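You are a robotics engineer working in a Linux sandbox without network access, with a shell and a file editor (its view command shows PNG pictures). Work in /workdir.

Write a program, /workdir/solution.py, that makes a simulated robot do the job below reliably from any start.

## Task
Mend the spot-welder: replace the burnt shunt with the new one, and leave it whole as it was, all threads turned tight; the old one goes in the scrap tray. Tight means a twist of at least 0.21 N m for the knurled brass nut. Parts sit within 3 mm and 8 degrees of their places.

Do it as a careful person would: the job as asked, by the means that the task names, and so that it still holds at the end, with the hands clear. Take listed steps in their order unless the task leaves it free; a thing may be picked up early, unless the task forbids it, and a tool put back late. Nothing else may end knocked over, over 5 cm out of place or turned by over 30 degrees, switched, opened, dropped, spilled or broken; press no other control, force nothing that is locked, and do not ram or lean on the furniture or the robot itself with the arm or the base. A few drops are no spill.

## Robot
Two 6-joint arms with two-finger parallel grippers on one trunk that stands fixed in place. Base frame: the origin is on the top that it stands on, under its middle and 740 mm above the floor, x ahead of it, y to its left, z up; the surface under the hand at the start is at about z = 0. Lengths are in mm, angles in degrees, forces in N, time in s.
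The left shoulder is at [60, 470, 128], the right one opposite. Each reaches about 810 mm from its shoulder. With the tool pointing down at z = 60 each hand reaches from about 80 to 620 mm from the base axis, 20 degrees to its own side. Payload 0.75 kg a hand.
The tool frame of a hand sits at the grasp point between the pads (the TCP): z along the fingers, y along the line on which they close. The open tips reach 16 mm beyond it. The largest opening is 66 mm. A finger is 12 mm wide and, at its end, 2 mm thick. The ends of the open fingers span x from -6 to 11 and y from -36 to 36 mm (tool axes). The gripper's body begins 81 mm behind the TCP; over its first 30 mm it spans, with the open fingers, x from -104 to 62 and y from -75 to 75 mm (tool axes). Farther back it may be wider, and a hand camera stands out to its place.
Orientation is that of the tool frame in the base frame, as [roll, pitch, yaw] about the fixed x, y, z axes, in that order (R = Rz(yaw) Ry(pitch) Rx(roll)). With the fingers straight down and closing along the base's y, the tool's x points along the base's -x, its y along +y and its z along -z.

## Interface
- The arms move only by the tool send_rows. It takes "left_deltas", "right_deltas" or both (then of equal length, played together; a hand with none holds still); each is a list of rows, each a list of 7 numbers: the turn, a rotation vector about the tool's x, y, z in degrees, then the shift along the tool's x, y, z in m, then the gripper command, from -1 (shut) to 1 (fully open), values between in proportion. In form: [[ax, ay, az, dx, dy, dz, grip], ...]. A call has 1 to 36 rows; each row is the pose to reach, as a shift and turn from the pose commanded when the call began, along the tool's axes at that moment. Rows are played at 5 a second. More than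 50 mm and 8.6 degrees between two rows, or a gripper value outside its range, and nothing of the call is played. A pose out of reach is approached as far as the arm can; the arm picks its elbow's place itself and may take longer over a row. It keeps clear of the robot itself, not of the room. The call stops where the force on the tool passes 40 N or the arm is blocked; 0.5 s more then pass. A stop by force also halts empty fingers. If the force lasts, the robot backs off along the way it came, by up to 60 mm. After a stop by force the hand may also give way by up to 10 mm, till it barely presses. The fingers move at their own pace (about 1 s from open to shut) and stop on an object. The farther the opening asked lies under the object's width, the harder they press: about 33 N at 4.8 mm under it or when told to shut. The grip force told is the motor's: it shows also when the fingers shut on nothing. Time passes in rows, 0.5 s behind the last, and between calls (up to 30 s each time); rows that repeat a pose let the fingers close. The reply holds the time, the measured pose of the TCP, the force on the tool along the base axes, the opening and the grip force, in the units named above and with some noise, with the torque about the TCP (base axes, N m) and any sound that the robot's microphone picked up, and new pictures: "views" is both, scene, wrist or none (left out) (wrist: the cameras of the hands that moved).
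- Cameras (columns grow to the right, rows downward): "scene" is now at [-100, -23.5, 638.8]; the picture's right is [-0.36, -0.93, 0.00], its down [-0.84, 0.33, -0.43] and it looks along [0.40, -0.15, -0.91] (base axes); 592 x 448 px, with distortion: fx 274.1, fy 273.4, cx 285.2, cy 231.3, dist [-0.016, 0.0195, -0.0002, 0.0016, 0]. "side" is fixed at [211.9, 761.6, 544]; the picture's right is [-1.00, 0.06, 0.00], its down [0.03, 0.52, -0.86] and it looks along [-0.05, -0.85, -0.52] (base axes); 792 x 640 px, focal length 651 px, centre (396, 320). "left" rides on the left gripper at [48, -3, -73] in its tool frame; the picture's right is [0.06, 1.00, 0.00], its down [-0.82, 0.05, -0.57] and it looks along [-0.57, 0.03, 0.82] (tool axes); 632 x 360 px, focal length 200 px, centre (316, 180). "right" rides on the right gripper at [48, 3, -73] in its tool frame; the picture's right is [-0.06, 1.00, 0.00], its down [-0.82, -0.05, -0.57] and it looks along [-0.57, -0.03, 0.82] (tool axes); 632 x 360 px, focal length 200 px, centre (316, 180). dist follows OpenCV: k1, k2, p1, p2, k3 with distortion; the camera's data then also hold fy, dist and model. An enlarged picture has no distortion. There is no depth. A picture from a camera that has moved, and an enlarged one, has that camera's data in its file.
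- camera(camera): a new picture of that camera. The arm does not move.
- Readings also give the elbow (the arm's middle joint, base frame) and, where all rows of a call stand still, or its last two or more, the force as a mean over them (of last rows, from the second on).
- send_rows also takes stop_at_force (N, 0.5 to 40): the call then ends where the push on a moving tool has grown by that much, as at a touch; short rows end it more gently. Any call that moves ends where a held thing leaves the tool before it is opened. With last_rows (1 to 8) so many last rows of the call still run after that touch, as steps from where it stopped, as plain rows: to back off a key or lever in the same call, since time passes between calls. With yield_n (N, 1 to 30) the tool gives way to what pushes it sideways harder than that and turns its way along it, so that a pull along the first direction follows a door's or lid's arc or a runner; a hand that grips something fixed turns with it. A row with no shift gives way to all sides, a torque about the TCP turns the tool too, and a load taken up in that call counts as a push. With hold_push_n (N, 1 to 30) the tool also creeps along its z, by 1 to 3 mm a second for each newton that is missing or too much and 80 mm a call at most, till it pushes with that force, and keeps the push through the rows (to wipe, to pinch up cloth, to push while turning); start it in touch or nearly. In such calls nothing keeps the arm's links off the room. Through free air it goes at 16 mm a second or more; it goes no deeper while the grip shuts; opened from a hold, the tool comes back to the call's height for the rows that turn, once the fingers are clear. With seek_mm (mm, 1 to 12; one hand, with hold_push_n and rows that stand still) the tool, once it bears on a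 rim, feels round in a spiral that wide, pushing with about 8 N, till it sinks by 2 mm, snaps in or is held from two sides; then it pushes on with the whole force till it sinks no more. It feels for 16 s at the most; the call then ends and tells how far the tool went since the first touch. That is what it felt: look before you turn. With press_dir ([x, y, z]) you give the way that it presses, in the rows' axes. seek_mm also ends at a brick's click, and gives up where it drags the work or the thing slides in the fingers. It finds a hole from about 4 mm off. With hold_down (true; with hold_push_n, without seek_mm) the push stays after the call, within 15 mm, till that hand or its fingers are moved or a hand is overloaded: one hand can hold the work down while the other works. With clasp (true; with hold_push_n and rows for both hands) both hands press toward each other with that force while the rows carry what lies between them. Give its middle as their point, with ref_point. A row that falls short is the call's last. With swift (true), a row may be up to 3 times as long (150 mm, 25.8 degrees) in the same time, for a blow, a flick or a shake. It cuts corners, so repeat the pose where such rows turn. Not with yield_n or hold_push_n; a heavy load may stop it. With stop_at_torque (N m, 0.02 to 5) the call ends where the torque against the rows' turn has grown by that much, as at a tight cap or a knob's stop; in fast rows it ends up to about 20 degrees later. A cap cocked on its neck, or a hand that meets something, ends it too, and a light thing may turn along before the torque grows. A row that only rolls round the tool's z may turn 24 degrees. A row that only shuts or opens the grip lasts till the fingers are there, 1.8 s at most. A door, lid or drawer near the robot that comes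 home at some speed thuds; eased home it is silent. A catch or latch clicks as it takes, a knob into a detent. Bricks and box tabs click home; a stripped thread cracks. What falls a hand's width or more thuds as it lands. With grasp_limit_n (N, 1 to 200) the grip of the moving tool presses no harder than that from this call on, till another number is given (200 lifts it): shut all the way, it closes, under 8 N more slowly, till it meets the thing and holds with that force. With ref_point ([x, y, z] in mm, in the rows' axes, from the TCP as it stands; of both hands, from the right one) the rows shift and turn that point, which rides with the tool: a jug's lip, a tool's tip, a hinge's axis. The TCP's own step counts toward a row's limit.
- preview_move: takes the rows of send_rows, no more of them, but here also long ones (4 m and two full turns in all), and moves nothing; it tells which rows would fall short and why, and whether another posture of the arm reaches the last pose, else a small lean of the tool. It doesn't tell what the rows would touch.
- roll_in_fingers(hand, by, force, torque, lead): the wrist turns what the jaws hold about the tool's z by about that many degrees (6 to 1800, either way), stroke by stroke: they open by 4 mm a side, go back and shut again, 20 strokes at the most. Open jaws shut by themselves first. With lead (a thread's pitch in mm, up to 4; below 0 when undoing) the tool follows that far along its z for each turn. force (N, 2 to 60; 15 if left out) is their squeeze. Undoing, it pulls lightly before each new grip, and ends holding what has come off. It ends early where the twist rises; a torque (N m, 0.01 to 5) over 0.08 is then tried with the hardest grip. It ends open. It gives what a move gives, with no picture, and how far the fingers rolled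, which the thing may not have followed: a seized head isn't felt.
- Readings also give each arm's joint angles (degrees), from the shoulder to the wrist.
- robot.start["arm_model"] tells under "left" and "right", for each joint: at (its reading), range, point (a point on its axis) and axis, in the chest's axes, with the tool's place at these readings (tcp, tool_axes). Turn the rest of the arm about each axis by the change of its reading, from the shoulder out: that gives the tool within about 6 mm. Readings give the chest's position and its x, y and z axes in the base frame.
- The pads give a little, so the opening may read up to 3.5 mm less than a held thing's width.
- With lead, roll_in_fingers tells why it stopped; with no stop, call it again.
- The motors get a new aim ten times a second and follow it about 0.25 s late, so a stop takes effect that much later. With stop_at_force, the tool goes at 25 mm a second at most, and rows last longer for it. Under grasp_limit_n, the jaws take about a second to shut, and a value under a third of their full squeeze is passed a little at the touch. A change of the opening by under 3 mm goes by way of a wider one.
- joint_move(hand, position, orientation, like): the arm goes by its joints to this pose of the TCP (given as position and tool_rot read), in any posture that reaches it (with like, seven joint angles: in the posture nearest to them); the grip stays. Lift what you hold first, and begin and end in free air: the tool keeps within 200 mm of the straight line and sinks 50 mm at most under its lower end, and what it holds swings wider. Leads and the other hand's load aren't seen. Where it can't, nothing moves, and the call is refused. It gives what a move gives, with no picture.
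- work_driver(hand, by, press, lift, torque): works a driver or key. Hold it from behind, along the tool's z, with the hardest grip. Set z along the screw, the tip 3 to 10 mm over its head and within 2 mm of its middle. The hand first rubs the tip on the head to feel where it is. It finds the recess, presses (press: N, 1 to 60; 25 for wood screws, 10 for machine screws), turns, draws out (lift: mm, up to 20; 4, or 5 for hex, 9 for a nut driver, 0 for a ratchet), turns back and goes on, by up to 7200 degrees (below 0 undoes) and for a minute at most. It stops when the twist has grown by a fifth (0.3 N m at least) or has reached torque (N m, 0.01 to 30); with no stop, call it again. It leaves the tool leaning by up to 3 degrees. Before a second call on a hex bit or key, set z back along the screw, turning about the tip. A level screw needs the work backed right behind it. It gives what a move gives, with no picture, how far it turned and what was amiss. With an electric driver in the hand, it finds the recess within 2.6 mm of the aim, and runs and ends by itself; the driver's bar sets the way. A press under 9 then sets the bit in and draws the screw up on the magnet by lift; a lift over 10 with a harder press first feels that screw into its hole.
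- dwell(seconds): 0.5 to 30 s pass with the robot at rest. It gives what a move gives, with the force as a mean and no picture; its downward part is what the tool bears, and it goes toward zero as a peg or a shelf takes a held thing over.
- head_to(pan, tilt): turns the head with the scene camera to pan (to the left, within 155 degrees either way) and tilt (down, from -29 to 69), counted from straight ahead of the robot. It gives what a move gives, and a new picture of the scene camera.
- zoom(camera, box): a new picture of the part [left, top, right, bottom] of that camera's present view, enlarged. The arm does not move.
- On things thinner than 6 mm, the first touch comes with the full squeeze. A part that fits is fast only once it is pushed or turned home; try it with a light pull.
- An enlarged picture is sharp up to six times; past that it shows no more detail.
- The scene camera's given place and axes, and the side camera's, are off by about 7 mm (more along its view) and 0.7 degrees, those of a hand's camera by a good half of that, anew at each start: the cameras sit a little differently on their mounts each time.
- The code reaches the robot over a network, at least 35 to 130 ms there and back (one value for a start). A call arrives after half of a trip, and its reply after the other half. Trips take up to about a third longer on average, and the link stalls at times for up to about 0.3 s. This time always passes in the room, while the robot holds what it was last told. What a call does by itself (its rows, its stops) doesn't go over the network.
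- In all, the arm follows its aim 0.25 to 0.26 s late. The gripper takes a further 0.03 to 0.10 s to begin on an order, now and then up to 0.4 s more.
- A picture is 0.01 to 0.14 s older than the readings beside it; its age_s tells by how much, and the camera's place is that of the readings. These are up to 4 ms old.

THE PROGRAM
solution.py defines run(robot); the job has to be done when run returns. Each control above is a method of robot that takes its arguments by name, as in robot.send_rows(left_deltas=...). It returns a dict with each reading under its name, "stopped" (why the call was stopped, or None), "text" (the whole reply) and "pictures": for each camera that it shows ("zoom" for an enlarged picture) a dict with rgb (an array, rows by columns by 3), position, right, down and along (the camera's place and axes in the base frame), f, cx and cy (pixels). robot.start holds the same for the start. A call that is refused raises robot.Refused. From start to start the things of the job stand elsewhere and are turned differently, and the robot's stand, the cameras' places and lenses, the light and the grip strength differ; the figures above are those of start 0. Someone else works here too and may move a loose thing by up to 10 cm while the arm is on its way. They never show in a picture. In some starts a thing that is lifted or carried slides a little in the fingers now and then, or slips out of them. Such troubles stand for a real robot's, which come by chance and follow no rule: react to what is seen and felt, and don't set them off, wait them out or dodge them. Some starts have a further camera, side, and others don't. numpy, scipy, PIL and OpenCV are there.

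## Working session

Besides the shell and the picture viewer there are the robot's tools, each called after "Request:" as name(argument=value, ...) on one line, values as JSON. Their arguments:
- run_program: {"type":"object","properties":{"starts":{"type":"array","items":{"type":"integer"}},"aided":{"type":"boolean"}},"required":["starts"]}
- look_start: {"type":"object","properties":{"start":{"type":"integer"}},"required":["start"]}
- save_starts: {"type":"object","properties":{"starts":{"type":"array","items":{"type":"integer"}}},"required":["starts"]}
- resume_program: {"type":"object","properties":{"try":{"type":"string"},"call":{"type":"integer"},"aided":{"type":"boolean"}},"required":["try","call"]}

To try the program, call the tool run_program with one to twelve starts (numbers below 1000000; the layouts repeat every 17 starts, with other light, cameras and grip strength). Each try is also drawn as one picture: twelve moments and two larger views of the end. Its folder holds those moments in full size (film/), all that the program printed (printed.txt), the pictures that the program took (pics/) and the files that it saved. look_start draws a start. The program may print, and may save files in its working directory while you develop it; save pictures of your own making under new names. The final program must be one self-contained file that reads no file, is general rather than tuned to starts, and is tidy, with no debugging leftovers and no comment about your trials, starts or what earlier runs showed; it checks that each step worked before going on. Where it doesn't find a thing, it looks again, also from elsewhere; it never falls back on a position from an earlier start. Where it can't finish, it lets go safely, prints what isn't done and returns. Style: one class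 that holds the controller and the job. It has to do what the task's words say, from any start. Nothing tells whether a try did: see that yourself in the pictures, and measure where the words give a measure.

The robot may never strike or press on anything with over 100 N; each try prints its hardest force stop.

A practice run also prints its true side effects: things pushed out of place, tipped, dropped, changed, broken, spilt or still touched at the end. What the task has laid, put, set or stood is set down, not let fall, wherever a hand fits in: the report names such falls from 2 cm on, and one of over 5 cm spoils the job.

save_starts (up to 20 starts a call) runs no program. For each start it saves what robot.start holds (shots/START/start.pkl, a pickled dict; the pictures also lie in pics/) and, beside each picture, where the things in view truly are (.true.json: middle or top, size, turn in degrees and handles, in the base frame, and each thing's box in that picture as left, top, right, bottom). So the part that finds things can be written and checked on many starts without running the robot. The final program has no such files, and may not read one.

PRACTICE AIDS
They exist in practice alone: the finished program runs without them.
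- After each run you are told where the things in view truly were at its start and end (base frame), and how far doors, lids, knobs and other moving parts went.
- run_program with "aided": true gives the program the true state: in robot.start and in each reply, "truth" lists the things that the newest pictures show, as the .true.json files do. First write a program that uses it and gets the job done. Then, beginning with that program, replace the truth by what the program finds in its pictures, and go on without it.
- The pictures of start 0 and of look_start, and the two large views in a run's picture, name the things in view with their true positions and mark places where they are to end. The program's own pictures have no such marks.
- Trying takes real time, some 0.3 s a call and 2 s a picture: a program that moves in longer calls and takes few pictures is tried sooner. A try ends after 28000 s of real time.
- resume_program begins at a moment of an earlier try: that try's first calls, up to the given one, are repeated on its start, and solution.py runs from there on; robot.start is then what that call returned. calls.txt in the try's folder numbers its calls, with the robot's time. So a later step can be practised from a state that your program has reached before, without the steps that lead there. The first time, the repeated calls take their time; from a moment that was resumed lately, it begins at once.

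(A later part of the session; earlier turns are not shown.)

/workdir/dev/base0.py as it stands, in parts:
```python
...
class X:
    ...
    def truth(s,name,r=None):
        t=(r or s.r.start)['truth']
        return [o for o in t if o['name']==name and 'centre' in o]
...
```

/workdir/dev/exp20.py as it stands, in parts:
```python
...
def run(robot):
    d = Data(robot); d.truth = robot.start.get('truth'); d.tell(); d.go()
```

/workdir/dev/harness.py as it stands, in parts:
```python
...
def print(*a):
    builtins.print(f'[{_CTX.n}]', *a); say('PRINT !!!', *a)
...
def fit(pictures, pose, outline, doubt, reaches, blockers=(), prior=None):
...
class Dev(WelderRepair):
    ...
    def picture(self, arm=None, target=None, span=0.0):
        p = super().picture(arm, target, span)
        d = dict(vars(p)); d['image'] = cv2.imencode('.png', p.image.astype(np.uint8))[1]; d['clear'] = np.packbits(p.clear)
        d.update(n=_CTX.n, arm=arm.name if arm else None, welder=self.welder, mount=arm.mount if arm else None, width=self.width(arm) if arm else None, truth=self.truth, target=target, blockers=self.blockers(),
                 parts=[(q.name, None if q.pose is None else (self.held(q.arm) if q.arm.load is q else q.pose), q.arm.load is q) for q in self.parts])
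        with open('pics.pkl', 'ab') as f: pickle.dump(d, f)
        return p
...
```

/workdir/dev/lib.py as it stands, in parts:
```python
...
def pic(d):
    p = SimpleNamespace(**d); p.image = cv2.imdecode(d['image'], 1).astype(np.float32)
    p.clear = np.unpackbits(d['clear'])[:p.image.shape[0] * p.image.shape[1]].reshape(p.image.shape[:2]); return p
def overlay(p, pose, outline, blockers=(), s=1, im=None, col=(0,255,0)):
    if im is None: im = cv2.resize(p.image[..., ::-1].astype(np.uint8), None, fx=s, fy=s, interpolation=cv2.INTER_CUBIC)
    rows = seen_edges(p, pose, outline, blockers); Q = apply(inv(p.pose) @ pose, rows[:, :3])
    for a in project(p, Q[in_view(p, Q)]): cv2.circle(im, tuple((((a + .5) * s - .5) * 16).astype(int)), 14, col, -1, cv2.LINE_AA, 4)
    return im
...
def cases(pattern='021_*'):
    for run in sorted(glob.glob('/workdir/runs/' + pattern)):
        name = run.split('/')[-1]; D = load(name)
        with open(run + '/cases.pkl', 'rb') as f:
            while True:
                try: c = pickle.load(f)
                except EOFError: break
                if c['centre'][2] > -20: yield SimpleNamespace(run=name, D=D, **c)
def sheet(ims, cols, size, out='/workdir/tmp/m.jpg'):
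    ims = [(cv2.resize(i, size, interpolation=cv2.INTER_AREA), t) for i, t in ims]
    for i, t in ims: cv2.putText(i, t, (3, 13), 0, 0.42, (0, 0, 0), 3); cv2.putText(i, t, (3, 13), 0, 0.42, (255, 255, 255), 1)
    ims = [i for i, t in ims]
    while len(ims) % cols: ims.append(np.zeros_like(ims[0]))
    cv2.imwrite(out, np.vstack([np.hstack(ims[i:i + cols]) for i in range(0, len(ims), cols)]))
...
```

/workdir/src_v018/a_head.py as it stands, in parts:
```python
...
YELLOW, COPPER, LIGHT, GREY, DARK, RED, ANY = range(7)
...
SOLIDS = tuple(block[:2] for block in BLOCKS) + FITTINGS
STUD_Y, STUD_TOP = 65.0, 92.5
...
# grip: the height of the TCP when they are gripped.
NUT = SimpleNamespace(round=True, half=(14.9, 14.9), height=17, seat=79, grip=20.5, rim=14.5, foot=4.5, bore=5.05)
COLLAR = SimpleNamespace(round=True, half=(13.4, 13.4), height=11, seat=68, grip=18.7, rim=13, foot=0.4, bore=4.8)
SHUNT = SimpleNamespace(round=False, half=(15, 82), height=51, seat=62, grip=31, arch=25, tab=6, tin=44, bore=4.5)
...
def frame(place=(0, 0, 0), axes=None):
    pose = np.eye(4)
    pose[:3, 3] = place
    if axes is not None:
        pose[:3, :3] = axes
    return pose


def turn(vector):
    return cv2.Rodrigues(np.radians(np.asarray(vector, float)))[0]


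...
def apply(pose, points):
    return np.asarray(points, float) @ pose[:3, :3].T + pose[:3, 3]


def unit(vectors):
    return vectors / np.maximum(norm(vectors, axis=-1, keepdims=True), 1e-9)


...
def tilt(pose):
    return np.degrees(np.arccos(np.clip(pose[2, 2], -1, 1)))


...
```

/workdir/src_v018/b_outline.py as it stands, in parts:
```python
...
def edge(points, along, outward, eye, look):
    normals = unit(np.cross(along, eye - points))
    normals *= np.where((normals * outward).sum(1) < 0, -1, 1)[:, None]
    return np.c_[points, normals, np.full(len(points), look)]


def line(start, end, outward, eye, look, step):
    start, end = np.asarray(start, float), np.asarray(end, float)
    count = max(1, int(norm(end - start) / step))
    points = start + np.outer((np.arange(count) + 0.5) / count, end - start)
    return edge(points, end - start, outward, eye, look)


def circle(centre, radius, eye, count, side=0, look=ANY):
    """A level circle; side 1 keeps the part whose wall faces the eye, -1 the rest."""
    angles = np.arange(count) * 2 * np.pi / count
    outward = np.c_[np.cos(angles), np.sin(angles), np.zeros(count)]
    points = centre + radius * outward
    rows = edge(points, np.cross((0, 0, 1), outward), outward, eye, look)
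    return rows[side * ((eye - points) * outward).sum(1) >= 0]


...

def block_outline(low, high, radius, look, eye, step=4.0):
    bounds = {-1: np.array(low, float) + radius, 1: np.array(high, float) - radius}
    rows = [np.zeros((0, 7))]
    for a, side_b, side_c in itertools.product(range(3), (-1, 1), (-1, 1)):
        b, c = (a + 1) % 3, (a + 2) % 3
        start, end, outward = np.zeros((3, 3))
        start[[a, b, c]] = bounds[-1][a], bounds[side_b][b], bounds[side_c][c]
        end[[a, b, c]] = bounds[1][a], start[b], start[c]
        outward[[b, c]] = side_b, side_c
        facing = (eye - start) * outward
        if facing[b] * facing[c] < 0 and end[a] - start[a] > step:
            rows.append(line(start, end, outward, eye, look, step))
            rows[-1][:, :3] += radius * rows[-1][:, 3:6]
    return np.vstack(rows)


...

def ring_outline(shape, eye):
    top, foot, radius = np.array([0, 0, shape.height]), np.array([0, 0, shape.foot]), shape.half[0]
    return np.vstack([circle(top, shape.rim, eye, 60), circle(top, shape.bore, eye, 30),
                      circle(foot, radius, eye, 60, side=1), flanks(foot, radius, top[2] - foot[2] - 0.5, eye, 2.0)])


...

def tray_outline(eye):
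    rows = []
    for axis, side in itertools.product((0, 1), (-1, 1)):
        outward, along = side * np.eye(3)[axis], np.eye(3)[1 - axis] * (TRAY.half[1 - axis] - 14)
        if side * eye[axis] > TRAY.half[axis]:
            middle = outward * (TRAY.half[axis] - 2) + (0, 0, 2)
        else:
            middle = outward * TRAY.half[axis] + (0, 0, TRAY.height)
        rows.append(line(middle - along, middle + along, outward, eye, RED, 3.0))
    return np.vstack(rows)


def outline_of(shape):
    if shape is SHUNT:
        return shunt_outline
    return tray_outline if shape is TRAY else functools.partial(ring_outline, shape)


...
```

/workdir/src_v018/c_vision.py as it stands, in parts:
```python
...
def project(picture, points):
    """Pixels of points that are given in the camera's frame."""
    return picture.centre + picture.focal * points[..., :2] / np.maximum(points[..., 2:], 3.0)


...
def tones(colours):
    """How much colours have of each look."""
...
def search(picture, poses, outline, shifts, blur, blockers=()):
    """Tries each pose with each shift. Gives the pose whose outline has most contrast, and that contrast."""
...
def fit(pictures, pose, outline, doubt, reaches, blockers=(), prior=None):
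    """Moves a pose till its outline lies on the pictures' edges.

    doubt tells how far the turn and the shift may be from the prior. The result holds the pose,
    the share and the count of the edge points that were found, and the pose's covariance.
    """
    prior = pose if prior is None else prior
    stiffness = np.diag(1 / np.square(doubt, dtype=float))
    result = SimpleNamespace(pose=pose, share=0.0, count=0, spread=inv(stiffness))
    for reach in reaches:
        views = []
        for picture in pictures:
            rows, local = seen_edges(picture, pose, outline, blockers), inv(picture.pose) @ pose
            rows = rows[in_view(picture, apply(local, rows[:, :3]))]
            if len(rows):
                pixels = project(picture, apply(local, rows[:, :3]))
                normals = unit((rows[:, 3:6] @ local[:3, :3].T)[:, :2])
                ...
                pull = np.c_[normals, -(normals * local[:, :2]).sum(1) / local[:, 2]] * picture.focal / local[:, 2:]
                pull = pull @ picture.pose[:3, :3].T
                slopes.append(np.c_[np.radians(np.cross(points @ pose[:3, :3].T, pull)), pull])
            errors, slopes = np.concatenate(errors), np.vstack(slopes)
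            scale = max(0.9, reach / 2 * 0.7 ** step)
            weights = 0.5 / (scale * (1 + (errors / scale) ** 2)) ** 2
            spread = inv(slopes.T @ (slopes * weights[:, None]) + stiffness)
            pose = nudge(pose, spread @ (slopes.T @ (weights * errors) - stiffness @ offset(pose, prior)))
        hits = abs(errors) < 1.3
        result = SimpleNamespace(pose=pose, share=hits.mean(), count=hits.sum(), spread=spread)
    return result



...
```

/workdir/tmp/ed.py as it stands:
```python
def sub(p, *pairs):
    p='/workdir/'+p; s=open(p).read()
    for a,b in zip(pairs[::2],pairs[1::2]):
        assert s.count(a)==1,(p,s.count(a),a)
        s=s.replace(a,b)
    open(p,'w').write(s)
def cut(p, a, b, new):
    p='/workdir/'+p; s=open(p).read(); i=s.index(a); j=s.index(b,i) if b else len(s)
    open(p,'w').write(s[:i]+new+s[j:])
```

View /workdir/tmp/m.jpg

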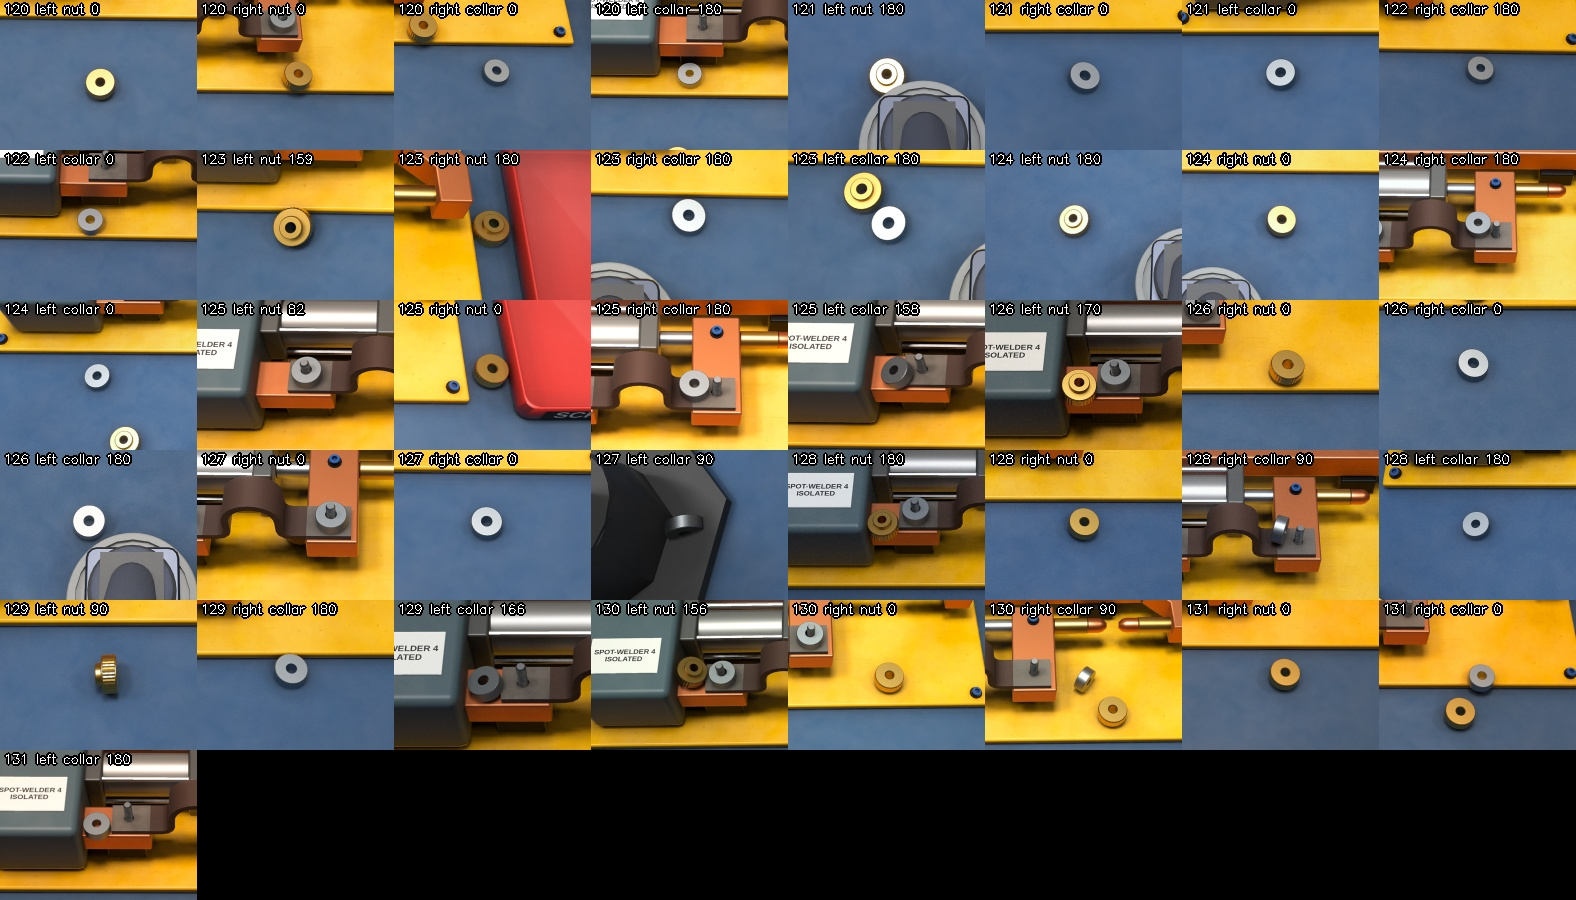

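View /workdir/tmp/m2.jpg

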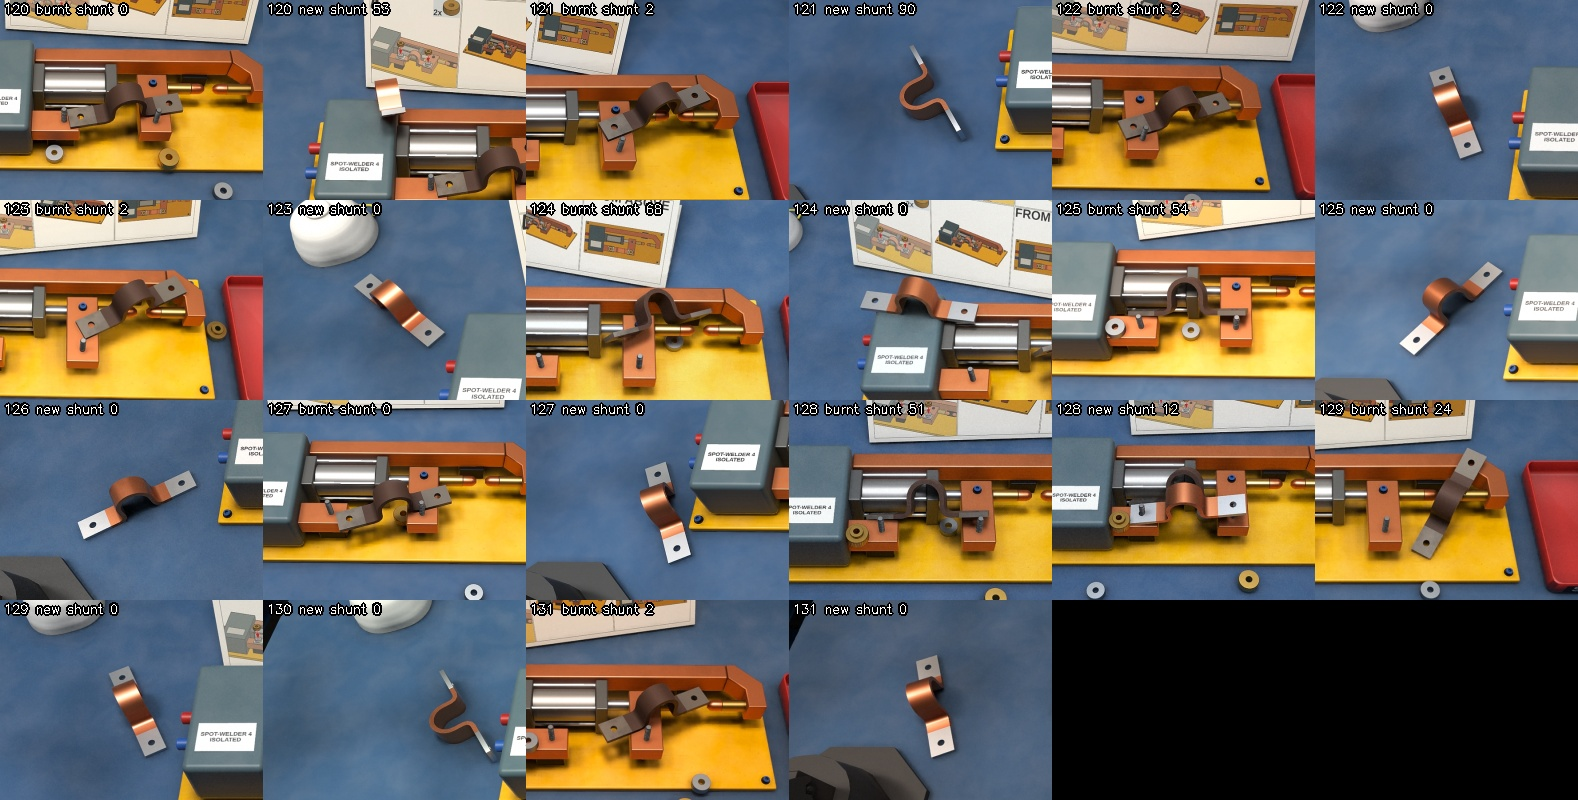

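```bash
cd /workdir && python3 - <<'EOF'
exec(open('/workdir/tmp/ed.py').read())
cut('src/b_outline.py', 'def circle(', 'def block_outline', '''def circle(centre, radius, eye, count):
    angles = np.arange(count) * 2 * np.pi / count
    outward = np.c_[np.cos(angles), np.sin(angles), np.zeros(count)]
    return edge(centre + radius * outward, np.cross((0, 0, 1), outward), outward, eye, ANY)


def flanks(radius, foot, top, eye):
    """The two straight edges of a cylinder round z."""
    bearing, spread = np.arctan2(eye[1], eye[0]), np.arccos(min(1.0, radius / max(norm(eye[:2]), 1e-6)))
    rows = [np.zeros((0, 7))]
    for angle in (bearing - spread, bearing + spread) if spread > 0.3 else ():
        x, y = radius * np.cos(angle), radius * np.sin(angle)
        rows.append(line((x, y, foot), (x, y, top), (x, y, 0), eye, ANY, 1.5 * norm(eye) / norm(eye[:2])))
    return np.vstack(rows)


''')
cut('src/b_outline.py', 'def ring_outline(', 'def tray_outline', '''def within_part(shape, points):
    """Which points lie in the metal of a nut, a collar or a shunt."""
    x, y, z = np.moveaxis(points, -1, 0)
    if shape.round:
        radius = np.where(z < shape.foot + 0.2, shape.hub, shape.rim) - 0.2
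        return (np.hypot(x, y) < radius) & (z > 0.2) & (z < shape.height - 0.2)
    from_axis = np.hypot(y, np.maximum(z - shape.height + shape.arch, 0))
    in_arch = (from_axis < shape.arch - 0.3) & (from_axis > shape.arch - shape.tab + 0.3) & (z > shape.tab / 2)
    in_tab = (abs(y) > shape.arch) & (abs(y) < shape.half[1] - 0.3) & (z > 0.3) & (z < shape.tab - 0.3)
    return (abs(x) < shape.half[0] - 0.3) & (in_arch | in_tab)


def in_sight(shape, rows, eye):
    """The rows that the part itself does not hide."""
    rows = np.vstack(rows)
    steps = np.r_[1, 2, 3, np.arange(4.5, 2 * shape.height, 3)]
    return rows[~within_part(shape, rows[:, None, :3] + steps[:, None] * unit(eye - rows[:, :3])[:, None]).any(1)]


def ring_outline(shape, eye):
    rings = [(shape.height, shape.rim, 60), (shape.foot, shape.rim if eye[2] < 0 else shape.half[0], 60)]
    rings += [(0, shape.hub, 40)] * (shape is NUT) + [(shape.height * (eye[2] > 0), shape.bore, 30)]
    rows = [circle((0, 0, z), radius, eye, count) for z, radius, count in rings]
    return in_sight(shape, rows + [flanks(shape.half[0], shape.foot, shape.height - 0.5, eye)], eye)


@functools.lru_cache
def shunt_profile():
    """Points (y, z) along the upper face of the shunt, with that face's normals."""
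    arch, tab = SHUNT.arch, SHUNT.tab
    rows = [(arch * np.sin(a), SHUNT.height - arch + arch * np.cos(a), np.sin(a), np.cos(a))
            for a in np.radians(np.arange(3, 90, 6))]
    rows += [(arch, z, 1, 0) for z in np.arange(2 * tab, SHUNT.height - arch, 3)]
    rows += [(y, tab, 0, 1) for y in np.arange(arch + tab + 1, SHUNT.half[1] - 1, 2.5)]
    return np.vstack([rows, np.multiply(rows, (-1, 1, -1, 1))])


def shunt_outline(eye):
    (width, length), profile = SHUNT.half, shunt_profile()
    normals, face = np.c_[np.zeros(len(profile)), profile[:, 2:]], SHUNT.tab * (eye[2] > 0)
    along, rows = np.cross((1, 0, 0), normals), []
    for side in (-1, 1):
        upper = np.c_[np.full(len(profile), side * width), profile[:, :2]]
        rows += [edge(upper - depth * normals, along, (side, 0, 0), eye, ANY) for depth in (0, SHUNT.tab)]
        rows.append(circle((0, side * STUD_Y, face), SHUNT.bore, eye, 24))
        for y in (side * length, side * SHUNT.tin):
            rows.append(line((1 - width, y, face), (width - 1, y, face), (0, side, 0), eye, ANY, 2.0))
    return in_sight(SHUNT, rows, eye)


''')
sub('src/a_head.py', 'rim=14.5, foot=4.5, bore=5.05)', 'rim=14.5, foot=4.5, hub=9, bore=5.05)', 'rim=13, foot=0.4, bore=4.8)', 'rim=13, foot=0.4, hub=0, bore=4.8)')
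EOF
cat > tmp/sw.py <<'EOF'
def sweep(picture, shape, middle, within, blockers=()):
    """Tries a part in every attitude at every place in the picture within so many mm of a middle.

    Gives the poses that suit the picture's edges best.
    """
    local = apply(inv(picture.pose), middle)
    grain, step = (0.7, 12) if shape.round else (1.6, 4)
    scale = local[2] / picture.focal / grain
    image = cv2.resize(picture.image, None, fx=scale, fy=scale, interpolation=cv2.INTER_AREA)
    clear = cv2.resize(picture.clear, image.shape[1::-1], interpolation=cv2.INTER_NEAREST)
    slopes = np.gradient(tones(cv2.GaussianBlur(image, (0, 0), 0.8))[..., :3], axis=(1, 0))
    angles = np.arange(8) * np.pi / 8
    edges = np.array([norm(np.cos(angle) * slopes[0] + np.sin(angle) * slopes[1], axis=-1) for angle in angles])
    edges = (edges / edges.max(0).clip(1e-6)) ** 4 * np.tanh(edges / EDGE) * clear
    reach, rim = int(within / grain), int((within + 2 * shape.half[1]) / grain)
    edges = np.pad([cv2.GaussianBlur(each, (0, 0), 0.7) for each in edges], ((0, 0), (rim, rim), (rim, rim))) - BASE
    windows = np.lib.stride_tricks.sliding_window_view(edges.astype(np.float32), (2 * reach + 1,) * 2, (1, 2))
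    ray, found = unit(local), []
    for side in sphere(220):
        if side[1] < 0 or shape.round and False:
            continue
        facing = Rotation.align_vectors([-ray], [side])[0].as_matrix()
        rows = outline_of(shape)(side * norm(local) + (0, 0, shape.height / 2))
        rows = rows[::2]
        for spin in range(0, 360, step):
            pose = frame(local, turn(ray * spin) @ facing) @ frame((0, 0, -shape.height / 2))
            normals = rows[:, 3:6] @ pose[:3, :3].T
            kinds = np.round(np.arctan2(normals[:, 1], normals[:, 0]) * 8 / np.pi).astype(int) % 8
            x, y = np.clip((project(picture, apply(pose, rows[:, :3])) + 0.5) * scale + rim - reach, 0, np.array(windows.shape[2:0:-1]) - 1).astype(int).T
            _, first = np.unique(x * 1000 + y, return_index=True)
            scores = windows[kinds[first], y[first], x[first]].sum(0) / np.sqrt(len(first))
            row, column = np.unravel_index(scores.argmax(), scores.shape)
            found.append((scores.max(), picture.pose @ frame(((column - reach) * grain, (row - reach) * grain, 0)) @ pose))
    found.sort(key=lambda each: -each[0])
    return found
EDGE, BASE = 0.06, 0.25
def sphere(count):
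    z = 1 - (2 * np.arange(count) + 1) / count
    angles = np.arange(count) * np.pi * (3 - np.sqrt(5))
    return np.c_[np.sqrt(1 - z ** 2) * np.cos(angles), np.sqrt(1 - z ** 2) * np.sin(angles), z]
EOF
python3 -c "import scipy; print(scipy.__version__)"; python3 --version
```

```text
1.16.1
Python 3.13.15
```

```bash
cd /workdir && cat > tmp/sw.py <<'EOF'
def sweep(picture, shape, middle, within):
    """Tries a part in every attitude all over the picture, within so many mm of a middle. Gives the poses, best first."""
    local = apply(inv(picture.pose), middle)
    grain, spin_step = (0.8, 12) if shape.round else (1.6, 4)
    scale = local[2] / picture.focal / grain
    image = cv2.GaussianBlur(cv2.resize(picture.image, None, fx=scale, fy=scale, interpolation=cv2.INTER_AREA), (0, 0), 0.6)
    across, down = np.gradient(tones(image)[..., :3], axis=(1, 0))
    edges = np.array([norm(np.cos(angle) * across + np.sin(angle) * down, axis=-1) for angle in np.arange(8) * np.pi / 8])
    edges = (edges / edges.max(0).clip(1e-6)) ** 4 * np.tanh(edges / EDGE)
    reach, rim = int(within / grain), int((within + 2 * shape.half[1]) / grain)
    edges = np.pad(edges, ((0, 0), (rim, rim), (rim, rim))).astype(np.float32) - BASE
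    windows = np.lib.stride_tricks.sliding_window_view(edges, (2 * reach + 1,) * 2, (1, 2))
    found = []
    for polar in range(4, 180, 8):
        for azimuth in np.arange(0, 180, 180 if shape.round else 9 / np.sin(np.radians(polar))):
            side = turn((0, 0, azimuth)) @ turn((0, polar, 0))[:, 2]
            facing = frame(axes=Rotation.align_vectors(-local, side)[0].as_matrix()) @ frame((0, 0, -shape.height / 2))
            rows = outline_of(shape)(side * norm(local) + (0, 0, shape.height / 2))[::1 if shape.round else 2]
            for spin in range(0, 360, spin_step):
                pose = frame(local, turn(unit(local) * spin)) @ facing
                normals = rows[:, 3:6] @ pose[:3, :3].T
                kinds = np.round(np.arctan2(normals[:, 1], normals[:, 0]) * 8 / np.pi).astype(int) % 8
                pixels = (project(picture, apply(pose, rows[:, :3])) + 0.5) * scale + rim - reach
                x, y = np.clip(pixels, 0, np.array(windows.shape[2:0:-1]) - 1).astype(int).T
                _, apart = np.unique(x // 2 * 1000 + y // 2, return_index=True)
                scores = windows[kinds[apart], y[apart], x[apart]].sum(0) / np.sqrt(len(apart))
                shift = np.unravel_index(scores.argmax(), scores.shape)[::-1]
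                found.append((scores.max(), picture.pose @ frame((*np.subtract(shift, reach) * grain, 0)) @ pose))
    return sorted(found, key=lambda each: -each[0])
EDGE, BASE = 0.06, 0.25
def recognise(picture, shape, middle, within, blockers, K=12):
    starts = []
    for score, pose in sweep(picture, shape, middle, within):
        if all(norm(apply(pose, (0, 0, shape.height)) - apply(other, (0, 0, shape.height))) + norm(pose[:3, 3] - other[:3, 3]) > 0.25 * shape.height for other in starts):
            starts.append(pose)
        if len(starts) == K: break
    fits = [fit([picture], start, outline_of(shape), [8] * 3 + [15] * 3, (8, 6, 4, 3), blockers) for start in starts]
    return fits
EOF
cat > tmp/t3.py <<'EOF'
exec(open('/workdir/dev/lib.py').read()); exec(open('/workdir/tmp/sw.py').read())
import time
kind, which = sys.argv[1], int(sys.argv[2])
ims = []; rng = np.random.default_rng(0)
for c in cases():
    if ('shunt' in c.part) != (kind == 'shunt') or c.n[which] is None: continue
    shape = SHUNT if 'shunt' in c.part else NUT if 'nut' in c.part else COLLAR
    p = pic(c.D[c.n[which]]); t = time.time()
    blockers = [(p.welder, np.add(low, 1), np.add(high, -1)) for low, high in SOLIDS]
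    ray = unit(c.centre - p.pose[:3, 3])
    mid = c.centre + rng.normal(0, 3 if shape.round else 8, 3) + ray * rng.normal(0, 15 if which == 2 else 5)
    fits = recognise(p, shape, mid, 15 if shape.round else 35, blockers)
    q = [f.count * f.share for f in fits]; k = int(np.argmax(q)); f = fits[k]
    err = apply(f.pose, (0, 0, shape.height / 2)) - c.centre
    alt = [(qq, g) for qq, g in zip(q, fits) if f.pose[:3, 2] @ g.pose[:3, 2] < 0.9 and (shape is not COLLAR or f.pose[:3, 2] @ g.pose[:3, 2] > -0.9)]
    a = max(alt, key=lambda e: e[0]) if alt else (0, f)
    print(c.run[-3:], '%-13s' % c.part, 'k', k, 'share %.2f %3d q %3d' % (f.share, f.count, q[k]), 'tilt %3d / %3d' % (tilt(f.pose), c.truth['tilt']), 'err', err.round(), '| alt q %3d tilt %3d' % (a[0], tilt(a[1].pose)), '%.1fs' % (time.time() - t), flush=True)
    ims.append((overlay(p, f.pose, outline_of(shape), blockers), c.run[-3:] + ' ' + c.part))
sheet(ims, 8 if kind != 'shunt' else 5, (197, 150) if kind != 'shunt' else (316, 220), 'tmp/m%s%d.jpg' % (kind, which))
EOF
python3 tmp/t3.py ring 2 > tmp/a.txt & python3 tmp/t3.py ring 3 > tmp/b.txt; wait; cat tmp/a.txt tmp/b.txt
```

```text
120 left nut      k 0 share 0.96 124 q 119 tilt   0 /   0 err [-0. -0. -2.] | alt q  69 tilt  41 0.5s
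120 right nut     k 4 share 0.98 129 q 127 tilt   2 /   0 err [ 2. -2. -5.] | alt q  68 tilt  58 0.5s
120 right collar  k 8 share 0.89 117 q 104 tilt   0 /   0 err [ 0. -1. -1.] | alt q  48 tilt 152 0.4s
120 left collar   k 10 share 0.89 117 q 104 tilt   0 / 180 err [-4.  0.  6.] | alt q  57 tilt  26 0.4s
121 left nut      k 0 share 0.69 111 q  76 tilt 167 / 180 err [ 2.  0. -8.] | alt q  69 tilt  12 0.5s
121 right collar  k 0 share 0.90 118 q 106 tilt   0 /   0 err [-1.  0.  0.] | alt q  56 tilt 152 0.4s
121 left collar   k 2 share 0.80 121 q  96 tilt  24 /   0 err [ 0. -0.  4.] | alt q  88 tilt   0 0.4s
122 right collar  k 5 share 0.92 121 q 111 tilt   0 / 180 err [-0.  0. -0.] | alt q  70 tilt  57 0.4s
122 left collar   k 9 share 0.90 119 q 107 tilt   0 /   0 err [-0. -0. -1.] | alt q 106 tilt  48 0.4s
123 left nut      k 6 share 0.80 131 q 105 tilt 156 / 159 err [ 2.  3. -7.] | alt q 104 tilt  20 0.5s
123 right nut     k 1 share 0.62 104 q  64 tilt 173 / 180 err [-2.  1.  3.] | alt q  59 tilt   0 0.5s
123 right collar  k 5 share 0.84 126 q 105 tilt  17 / 180 err [  8.  -3. -22.] | alt q   0 tilt  17 0.4s
123 left collar   k 11 share 0.82 123 q 100 tilt  17 / 180 err [-1.  0.  8.] | alt q   0 tilt  17 0.4s
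124 left nut      k 0 share 0.77 125 q  96 tilt 167 / 180 err [  3.   3. -12.] | alt q  94 tilt  17 0.5s
124 right nut     k 1 share 0.90 135 q 121 tilt  17 /   0 err [ 2. -1. -1.] | alt q  76 tilt 161 0.5s
124 right collar  k 1 share 0.95 124 q 117 tilt   0 / 180 err [-2.  0.  3.] | alt q  58 tilt 121 0.4s
124 left collar   k 3 share 0.92 119 q 109 tilt   0 /   0 err [-2. -0.  2.] | alt q  91 tilt  25 0.4s
125 left nut      k 5 share 1.00  19 q  19 tilt   9 /  82 err [  1. -13.  -6.] | alt q  18 tilt  47 0.4s
125 right nut     k 1 share 0.92 121 q 111 tilt   1 /   0 err [-1.  1.  2.] | alt q  88 tilt  30 0.4s
125 right collar  k 3 share 0.89 117 q 104 tilt   0 / 180 err [ 0. -1. -1.] | alt q  49 tilt  56 0.4s
125 left collar   k 4 share 0.84 112 q  93 tilt  19 / 158 err [-0. -1.  1.] | alt q  47 tilt  70 0.4s
126 left nut      k 1 share 0.69 114 q  78 tilt 165 / 170 err [-1. -0.  1.] | alt q  68 tilt  10 0.5s
126 right nut     k 0 share 0.95 125 q 119 tilt   1 /   0 err [ 2. -2. -4.] | alt q  70 tilt  59 0.4s
126 right collar  k 4 share 0.93 120 q 111 tilt   0 /   0 err [-0. -0. -0.] | alt q  60 tilt 130 0.3s
126 left collar   k 0 share 0.92 138 q 126 tilt  15 / 180 err [-1. -0.  7.] | alt q   0 tilt  15 0.4s
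127 right nut     k 0 share 0.59 101 q  59 tilt  94 /   0 err [-8.  1. 24.] | alt q  31 tilt  85 0.3s
127 right collar  k 11 share 0.85 108 q  91 tilt 177 /   0 err [-2.  0.  3.] | alt q  75 tilt  24 0.4s
127 left collar   k 2 share 0.61  82 q  49 tilt  92 /  90 err [-1.  0. -1.] | alt q   0 tilt  92 0.4s
128 left nut      k 11 share 0.77 115 q  88 tilt  31 / 180 err [-18.  -5.  27.] | alt q  77 tilt 170 0.5s
128 right nut     k 5 share 0.96 125 q 120 tilt   1 /   0 err [ 1. -0. -3.] | alt q  70 tilt  49 0.5s
128 right collar  k 3 share 0.73 118 q  85 tilt  95 /  90 err [1. 1. 0.] | alt q  43 tilt  54 0.5s
128 left collar   k 10 share 0.92 119 q 109 tilt 177 / 180 err [-2. -1.  5.] | alt q  73 tilt 154 0.5s
129 left nut      k 1 share 0.73 121 q  88 tilt  93 /  90 err [ 3.  0. -8.] | alt q  53 tilt  88 0.5s
129 right collar  k 0 share 0.81 106 q  85 tilt   0 / 180 err [-1. -0.  2.] | alt q  61 tilt  29 0.4s
129 left collar   k 8 share 0.96  27 q  26 tilt  31 / 166 err [ 13.   3. -20.] | alt q  20 tilt 110 0.3s
130 left nut      k 0 share 0.65 109 q  70 tilt 160 / 156 err [-1. -0.  1.] | alt q  52 tilt  20 0.5s
130 right nut     k 0 share 1.00 131 q 131 tilt   1 /   0 err [ 1. -1. -1.] | alt q  74 tilt  50 0.5s
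130 right collar  k 0 share 0.82 113 q  93 tilt  89 /  90 err [ 0. -1. -1.] | alt q  18 tilt 137 0.5s
131 right nut     k 2 share 0.96 125 q 120 tilt   1 /   0 err [-2.  1.  5.] | alt q  66 tilt  52 0.5s
131 right collar  k 8 share 0.99 131 q 130 tilt   1 /   0 err [-11.   5.  21.] | alt q  79 tilt  29 0.4s
131 left collar   k 3 share 0.98 129 q 127 tilt   0 / 180 err [-0.  0. -1.] | alt q  50 tilt  67 0.4s
120 right nut     k 3 share 0.90 111 q 100 tilt   0 /   0 err [-1. -1.  1.] | alt q  64 tilt 171 0.5s
120 right collar  k 4 share 0.89 134 q 119 tilt  11 /   0 err [-1. -1.  1.] | alt q   0 tilt  11 0.4s
120 left collar   k 2 share 0.85 114 q  96 tilt  12 / 180 err [ 1.  0. -2.] | alt q   0 tilt  12 0.4s
121 right collar  k 0 share 0.94 141 q 132 tilt   8 /   0 err [-0. -0.  2.] | alt q   0 tilt   8 0.4s
121 left collar   k 4 share 0.87 130 q 112 tilt  12 /   0 err [-1. -0.  2.] | alt q   0 tilt  12 0.4s
122 right collar  k 11 share 0.87 111 q  96 tilt  12 / 180 err [-0. -0. -2.] | alt q   0 tilt  12 0.4s
122 left collar   k 7 share 0.98 127 q 124 tilt  12 /   0 err [ 1. -0.  0.] | alt q   0 tilt  12 0.4s
123 left nut      k 5 share 0.83  97 q  80 tilt  11 / 159 err [-1.  1. -4.] | alt q  79 tilt 164 0.4s
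123 right nut     k 2 share 0.69 104 q  71 tilt 171 / 180 err [-0. -1.  0.] | alt q  65 tilt   9 0.5s
124 right collar  k 0 share 0.86 105 q  90 tilt  14 / 180 err [ 2.  1. -3.] | alt q   0 tilt  14 0.4s
124 left collar   k 7 share 0.92 138 q 126 tilt  10 /   0 err [-1.  0.  1.] | alt q   0 tilt  10 0.4s
125 left nut      k 1 share 0.66 106 q  70 tilt 104 /  82 err [  6. -14.  11.] | alt q  52 tilt  75 0.5s
125 right nut     k 2 share 0.92 109 q 100 tilt  10 /   0 err [ 1. -1.  1.] | alt q  72 tilt 171 0.5s
125 right collar  k 0 share 0.75  91 q  67 tilt  15 / 180 err [ 2. -0. -3.] | alt q   0 tilt  15 0.4s
125 left collar   k 2 share 0.79 100 q  78 tilt  17 / 158 err [-0. -0.  1.] | alt q  45 tilt  41 0.4s
126 left nut      k 0 share 0.63  99 q  62 tilt 170 / 170 err [-2.  0.  5.] | alt q  49 tilt  21 0.4s
126 right nut     k 10 share 0.94 115 q 108 tilt   1 /   0 err [-1. -1.  1.] | alt q  65 tilt 171 0.4s
126 right collar  k 5 share 0.92 138 q 126 tilt   9 /   0 err [ 0. -1.  2.] | alt q   0 tilt   9 0.4s
127 right nut     k 0 share 0.43  46 q  19 tilt  86 /   0 err [15. -2. 18.] | alt q   7 tilt  92 0.4s
127 right collar  k 6 share 0.92 138 q 126 tilt  10 /   0 err [-2. -0.  1.] | alt q   0 tilt  10 0.3s
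127 left collar   k 0 share 0.57  77 q  44 tilt  91 /  90 err [-2.  1.  1.] | alt q  32 tilt  87 0.3s
128 left nut      k 0 share 0.67 109 q  73 tilt 174 / 180 err [-0.  0.  0.] | alt q  63 tilt   1 0.3s
128 right nut     k 10 share 0.94 111 q 104 tilt  12 /   0 err [ 0.  0. -1.] | alt q  59 tilt 167 0.3s
128 right collar  k 1 share 0.84 112 q  93 tilt  88 /  90 err [ 3. -1. -7.] | alt q   6 tilt  61 0.3s
128 left collar   k 8 share 0.82 112 q  92 tilt  11 / 180 err [-1. -0.  1.] | alt q   0 tilt  11 0.3s
129 left nut      k 4 share 0.67 108 q  72 tilt  86 /  90 err [-2. -1. -3.] | alt q  40 tilt  91 0.4s
129 right collar  k 4 share 0.72 104 q  75 tilt  11 / 180 err [-0. -1.  1.] | alt q   0 tilt  11 0.4s
129 left collar   k 3 share 0.71  87 q  61 tilt 164 / 166 err [-1.  1.  2.] | alt q  47 tilt  32 0.4s
130 left nut      k 0 share 0.58  96 q  55 tilt 155 / 156 err [-0.  0.  0.] | alt q  44 tilt 162 0.4s
130 right nut     k 9 share 0.95 117 q 111 tilt   1 /   0 err [-0. -0.  0.] | alt q  73 tilt 171 0.4s
130 right collar  k 4 share 0.61  82 q  49 tilt  91 /  90 err [-0. -1.  0.] | alt q   7 tilt 173 0.5s
131 right nut     k 8 share 0.96 113 q 108 tilt  12 /   0 err [-1. -0. -0.] | alt q  53 tilt 170 0.4s
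131 right collar  k 7 share 0.95 143 q 136 tilt  11 /   0 err [-0. -0.  1.] | alt q   0 tilt  11 0.4s
131 left collar   k 5 share 0.84  96 q  80 tilt  17 / 180 err [ 1.  0. -2.] | alt q   0 tilt  17 0.5s
```

```bash
cd /workdir && export OMP_NUM_THREADS=1; python3 tmp/t3.py shunt 2 > tmp/a.txt & python3 tmp/t3.py shunt 3 > tmp/b.txt; wait; cat tmp/a.txt tmp/b.txt
```

```text
120 burnt shunt   k 0 share 0.94 317 q 297 tilt   0 /   0 err [-1. -0.  0.] | alt q  97 tilt 156 9.2s
120 new shunt     k 5 share 0.86 193 q 165 tilt  50 /  53 err [-5. -1. 11.] | alt q 109 tilt 120 9.0s
121 burnt shunt   k 1 share 0.99 320 q 316 tilt   2 /   2 err [-0. -0. -0.] | alt q 158 tilt 178 9.0s
121 new shunt     k 0 share 0.97 359 q 347 tilt  88 /  90 err [ 1.  2. -2.] | alt q   0 tilt  88 10.2s
122 burnt shunt   k 0 share 0.98 310 q 303 tilt   1 /   2 err [-1. -0.  0.] | alt q 149 tilt 177 10.1s
122 new shunt     k 1 share 0.88 283 q 248 tilt  12 /   0 err [-8. -2.  0.] | alt q 197 tilt 112 10.0s
123 burnt shunt   k 0 share 0.98 316 q 309 tilt   2 /   2 err [-0. -0.  0.] | alt q 154 tilt 178 10.0s
123 new shunt     k 0 share 0.93 288 q 266 tilt   0 /   0 err [-0.  0.  1.] | alt q 133 tilt  35 9.9s
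124 burnt shunt   k 0 share 0.86 279 q 238 tilt  67 /  68 err [ 0. -1. -2.] | alt q  23 tilt 125 9.7s
124 new shunt     k 0 share 0.98 326 q 319 tilt   0 /   0 err [-1. -0.  1.] | alt q 120 tilt 177 9.9s
125 burnt shunt   k 0 share 0.79 266 q 211 tilt  53 /  54 err [ 0. -0. -1.] | alt q  76 tilt 124 8.0s
125 new shunt     k 0 share 0.99 334 q 329 tilt   0 /   0 err [-1. -1.  1.] | alt q 142 tilt 103 6.2s
126 new shunt     k 0 share 1.00 338 q 338 tilt   0 /   0 err [-1. -0.  1.] | alt q 131 tilt  36 6.9s
127 burnt shunt   k 7 share 0.97 329 q 319 tilt   0 /   0 err [-1. -0.  1.] | alt q 176 tilt 179 8.2s
127 new shunt     k 0 share 0.90 283 q 253 tilt   0 /   0 err [ 0. -0. -0.] | alt q 111 tilt 179 7.7s
128 burnt shunt   k 0 share 0.64 220 q 140 tilt  49 /  51 err [-4. -0.  7.] | alt q  80 tilt  80 6.5s
128 new shunt     k 0 share 0.96 323 q 308 tilt  11 /  12 err [-1. -0.  1.] | alt q 164 tilt 167 6.4s
129 burnt shunt   k 6 share 0.93 301 q 278 tilt  24 /  24 err [-1. -0.  2.] | alt q 274 tilt 155 11.3s
129 new shunt     k 0 share 0.96 298 q 286 tilt   0 /   0 err [-2. -1.  2.] | alt q 202 tilt 115 10.4s
130 new shunt     k 3 share 0.33  91 q  30 tilt  56 /   0 err [  2.  -9. -29.] | alt q  26 tilt  50 9.7s
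131 burnt shunt   k 0 share 0.98 319 q 311 tilt   2 /   2 err [-1. -0.  1.] | alt q 101 tilt 171 10.0s
131 new shunt     k 0 share 0.95 301 q 285 tilt   0 /   0 err [-0.  0. -1.] | alt q 127 tilt 179 9.8s
120 burnt shunt   k 0 share 0.84 276 q 231 tilt   0 /   0 err [-0.  0. -1.] | alt q  57 tilt  31 8.0s
120 new shunt     k 0 share 0.85 211 q 178 tilt 104 /  53 err [-26.  -9. -11.] | alt q 110 tilt  83 8.2s
121 burnt shunt   k 0 share 0.93 275 q 254 tilt   2 /   2 err [-0. -0. -0.] | alt q  37 tilt  44 8.9s
121 new shunt     k 0 share 0.83 283 q 234 tilt 100 /  90 err [ 1. -1.  0.] | alt q  30 tilt  69 8.9s
122 burnt shunt   k 5 share 0.92 292 q 268 tilt   1 /   2 err [-1. -1. -0.] | alt q  56 tilt  84 10.0s
122 new shunt     k 0 share 0.95 286 q 272 tilt   0 /   0 err [-1.  2. -0.] | alt q 167 tilt 119 10.8s
123 burnt shunt   k 8 share 0.94 281 q 264 tilt   1 /   2 err [ 0. -0. -0.] | alt q  47 tilt 100 9.2s
123 new shunt     k 6 share 0.91 308 q 280 tilt   0 /   0 err [2. 3. 0.] | alt q 125 tilt  83 10.1s
124 burnt shunt   k 0 share 0.90 302 q 272 tilt  67 /  68 err [-0. -1. -1.] | alt q  70 tilt  78 8.6s
124 new shunt     k 0 share 0.87 277 q 239 tilt   0 /   0 err [-0.  1. -1.] | alt q  74 tilt  27 7.2s
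125 burnt shunt   k 0 share 0.69 216 q 150 tilt  84 /  54 err [-11.   1.   3.] | alt q  91 tilt  43 8.8s
125 new shunt     k 0 share 0.92 310 q 286 tilt   0 /   0 err [-0.  1.  1.] | alt q 138 tilt  85 6.8s
126 new shunt     k 0 share 0.96 326 q 314 tilt   0 /   0 err [-1.  2.  2.] | alt q 129 tilt  82 6.7s
127 burnt shunt   k 2 share 0.85 271 q 230 tilt   0 /   0 err [-0.  0. -1.] | alt q  48 tilt 100 8.6s
127 new shunt     k 3 share 0.95 299 q 283 tilt   0 /   0 err [-1.  0.  1.] | alt q 140 tilt  95 9.1s
128 burnt shunt   k 0 share 0.59 204 q 120 tilt  83 /  51 err [-11.   4.   6.] | alt q  82 tilt  53 8.9s
128 new shunt     k 2 share 0.94 300 q 282 tilt  11 /  12 err [-0. -0. -0.] | alt q  93 tilt  83 6.2s
129 burnt shunt   k 0 share 0.95 306 q 291 tilt  24 /  24 err [ 0. -1.  0.] | alt q  98 tilt  54 7.1s
129 new shunt     k 3 share 0.91 290 q 262 tilt   0 /   0 err [1. 3. 1.] | alt q 108 tilt  88 7.9s
130 new shunt     k 11 share 0.25  40 q  10 tilt  98 /   0 err [ 14. -28.   7.] | alt q   8 tilt  84 7.3s
131 burnt shunt   k 0 share 0.85 270 q 228 tilt   2 /   2 err [ 0. -0. -0.] | alt q 111 tilt  38 7.4s
131 new shunt     k 1 share 0.95 297 q 283 tilt   0 /   0 err [-1.  1.  1.] | alt q 150 tilt 119 7.5s
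```

```bash
cd /workdir && python3 - <<'EOF'
exec(open('/workdir/tmp/ed.py').read())
sub('src/c_vision.py', 'result = SimpleNamespace(pose=pose, share=0.0, count=0, spread=inv(stiffness))', 'result = SimpleNamespace(pose=pose, share=0.0, count=0, points=np.zeros((0, 3)), spread=inv(stiffness))',
'''        hits = abs(errors) < 1.3
        result = SimpleNamespace(pose=pose, share=hits.mean(), count=hits.sum(), spread=spread)''', '''        hits = abs(errors) < 1.3
        points = apply(pose, np.vstack([view[1] for view in views])[hits])
        result = SimpleNamespace(pose=pose, share=hits.mean(), count=hits.sum(), points=points, spread=spread)''')
sub('tmp/t3.py', 'q = [f.count * f.share for f in fits]', 'q = [merit(p, f) for f in fits]')
open('/workdir/tmp/sw.py', 'a').write('''
def merit(picture, found):
    rays = found.points - picture.pose[:3, 3]
    seen = unit(rays) * norm(found.pose[:3, 3] - picture.pose[:3, 3])
    crowding = np.exp(-(norm(seen - seen[:, None], axis=-1) / RAD) ** 2).sum(1)
    return np.sqrt(found.share) * (1.77 * RAD / crowding).sum()
RAD = 1.5
''')
EOF
export OMP_NUM_THREADS=1; (python3 tmp/t3.py ring 2; python3 tmp/t3.py shunt 2) > tmp/a.txt & (python3 tmp/t3.py ring 3; python3 tmp/t3.py shunt 3) > tmp/b.txt; wait; cat > tmp/flt.py <<'EOF'
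import sys, re
n = 0
for l in sys.stdin:
    m = re.search(r'tilt +(\d+) / +(\d+)', l); a, b = int(m[1]), int(m[2])
    e = min(abs(a - b), abs(180 - a - b)) if 'collar' in l else abs(a - b)
    q = [int(x) for x in re.findall(r'q +(\d+)', l)]; s = float(re.search(r'share ([\d.]+)', l)[1])
    if e > 5 or q[1] > 0.88 * q[0] or s < 0.62: print(l, end='')
    else: n += 1
print(n, 'fine')
EOF
python3 tmp/flt.py < tmp/a.txt;  python3 tmp/flt.py < tmp/b.txt
```

```text
121 left nut      k 1 share 0.64 104 q 116 tilt 174 / 180 err [ 0. -0. -2.] | alt q  73 tilt   0 0.5s
122 left collar   k 9 share 0.90 119 q 130 tilt   0 /   0 err [-0. -0. -1.] | alt q 128 tilt  48 0.5s
123 right nut     k 3 share 0.61 102 q 116 tilt 172 / 180 err [-1.  0.  1.] | alt q 107 tilt   0 0.5s
123 left collar   k 11 share 0.82 123 q  94 tilt  17 / 180 err [-1.  0.  8.] | alt q   0 tilt  17 0.5s
124 left nut      k 0 share 0.77 125 q 133 tilt 167 / 180 err [  3.   3. -12.] | alt q 110 tilt   0 0.5s
125 left nut      k 9 share 0.76  25 q  32 tilt  46 /  82 err [ 4. -9. -4.] | alt q  28 tilt   9 0.3s
127 right nut     k 0 share 0.59 101 q  40 tilt  94 /   0 err [-8.  1. 24.] | alt q  39 tilt  85 0.4s
127 left collar   k 2 share 0.61  82 q  72 tilt  92 /  90 err [-1.  0. -1.] | alt q   0 tilt  92 0.3s
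128 left nut      k 8 share 0.68 114 q 134 tilt 170 / 180 err [-2. -1.  2.] | alt q 119 tilt   2 0.4s
129 left collar   k 5 share 0.58  35 q  34 tilt 110 / 166 err [ 14.   5. -12.] | alt q  19 tilt  31 0.4s
120 new shunt     k 2 share 0.52 158 q 113 tilt  95 /  53 err [36.  6. 16.] | alt q 111 tilt  52 9.3s
122 new shunt     k 1 share 0.88 283 q 226 tilt  12 /   0 err [-8. -2.  0.] | alt q 208 tilt 173 8.4s
130 new shunt     k 8 share 0.26  99 q  44 tilt  50 /   0 err [-17.   1. -43.] | alt q  37 tilt  73 8.4s
50 fine
120 right collar  k 4 share 0.89 134 q 109 tilt  11 /   0 err [-1. -1.  1.] | alt q   0 tilt  11 0.5s
121 right collar  k 0 share 0.94 141 q 112 tilt   8 /   0 err [-0. -0.  2.] | alt q   0 tilt   8 0.4s
122 right collar  k 11 share 0.87 111 q  96 tilt  12 / 180 err [-0. -0. -2.] | alt q   0 tilt  12 0.4s
123 left nut      k 0 share 0.73 109 q 112 tilt 164 / 159 err [-1.  1.  1.] | alt q 104 tilt  22 0.5s
123 right nut     k 2 share 0.69 104 q 106 tilt 171 / 180 err [-0. -1.  0.] | alt q  89 tilt  11 0.5s
124 left collar   k 7 share 0.92 138 q 111 tilt  10 /   0 err [-1.  0.  1.] | alt q   0 tilt  10 0.4s
125 left nut      k 6 share 0.74  70 q  52 tilt  75 /  82 err [ 6. 10. -6.] | alt q  46 tilt 104 0.4s
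125 right collar  k 0 share 0.75  91 q  82 tilt  15 / 180 err [ 2. -0. -3.] | alt q   0 tilt  15 0.4s
126 right collar  k 5 share 0.92 138 q 111 tilt   9 /   0 err [ 0. -1.  2.] | alt q   0 tilt   9 0.4s
127 right nut     k 0 share 0.43  46 q  27 tilt  86 /   0 err [15. -2. 18.] | alt q  24 tilt  92 0.4s
127 right collar  k 6 share 0.92 138 q 111 tilt  10 /   0 err [-2. -0.  1.] | alt q   0 tilt  10 0.3s
127 left collar   k 0 share 0.57  77 q  59 tilt  91 /  90 err [-2.  1.  1.] | alt q  22 tilt  87 0.4s
128 left nut      k 0 share 0.67 109 q 119 tilt 174 / 180 err [-0.  0.  0.] | alt q 106 tilt   1 0.4s
128 left collar   k 8 share 0.82 112 q  89 tilt  11 / 180 err [-1. -0.  1.] | alt q   0 tilt  11 0.3s
129 right collar  k 10 share 0.66  81 q  86 tilt  25 / 180 err [ 0. -1.  3.] | alt q   0 tilt  25 0.3s
130 left nut      k 0 share 0.58  96 q 100 tilt 155 / 156 err [-0.  0.  0.] | alt q  75 tilt  22 0.5s
130 right collar  k 4 share 0.61  82 q  62 tilt  91 /  90 err [-0. -1.  0.] | alt q  19 tilt 173 0.4s
131 right nut     k 8 share 0.96 113 q 121 tilt  12 /   0 err [-1. -0. -0.] | alt q  80 tilt 170 0.5s
131 right collar  k 7 share 0.95 143 q 114 tilt  11 /   0 err [-0. -0.  1.] | alt q   0 tilt  11 0.6s
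120 new shunt     k 10 share 0.73 211 q 163 tilt 104 /  53 err [-28.  -5.  -3.] | alt q 120 tilt  75 9.0s
125 burnt shunt   k 4 share 0.52 175 q 264 tilt  43 /  54 err [-6.  1.  7.] | alt q 199 tilt  84 10.2s
128 burnt shunt   k 1 share 0.49 168 q 224 tilt  53 /  51 err [-2.  3. 19.] | alt q 183 tilt  13 8.7s
130 new shunt     k 11 share 0.25  40 q  32 tilt  98 /   0 err [ 14. -28.   7.] | alt q  28 tilt  84 10.7s
33 fine
```

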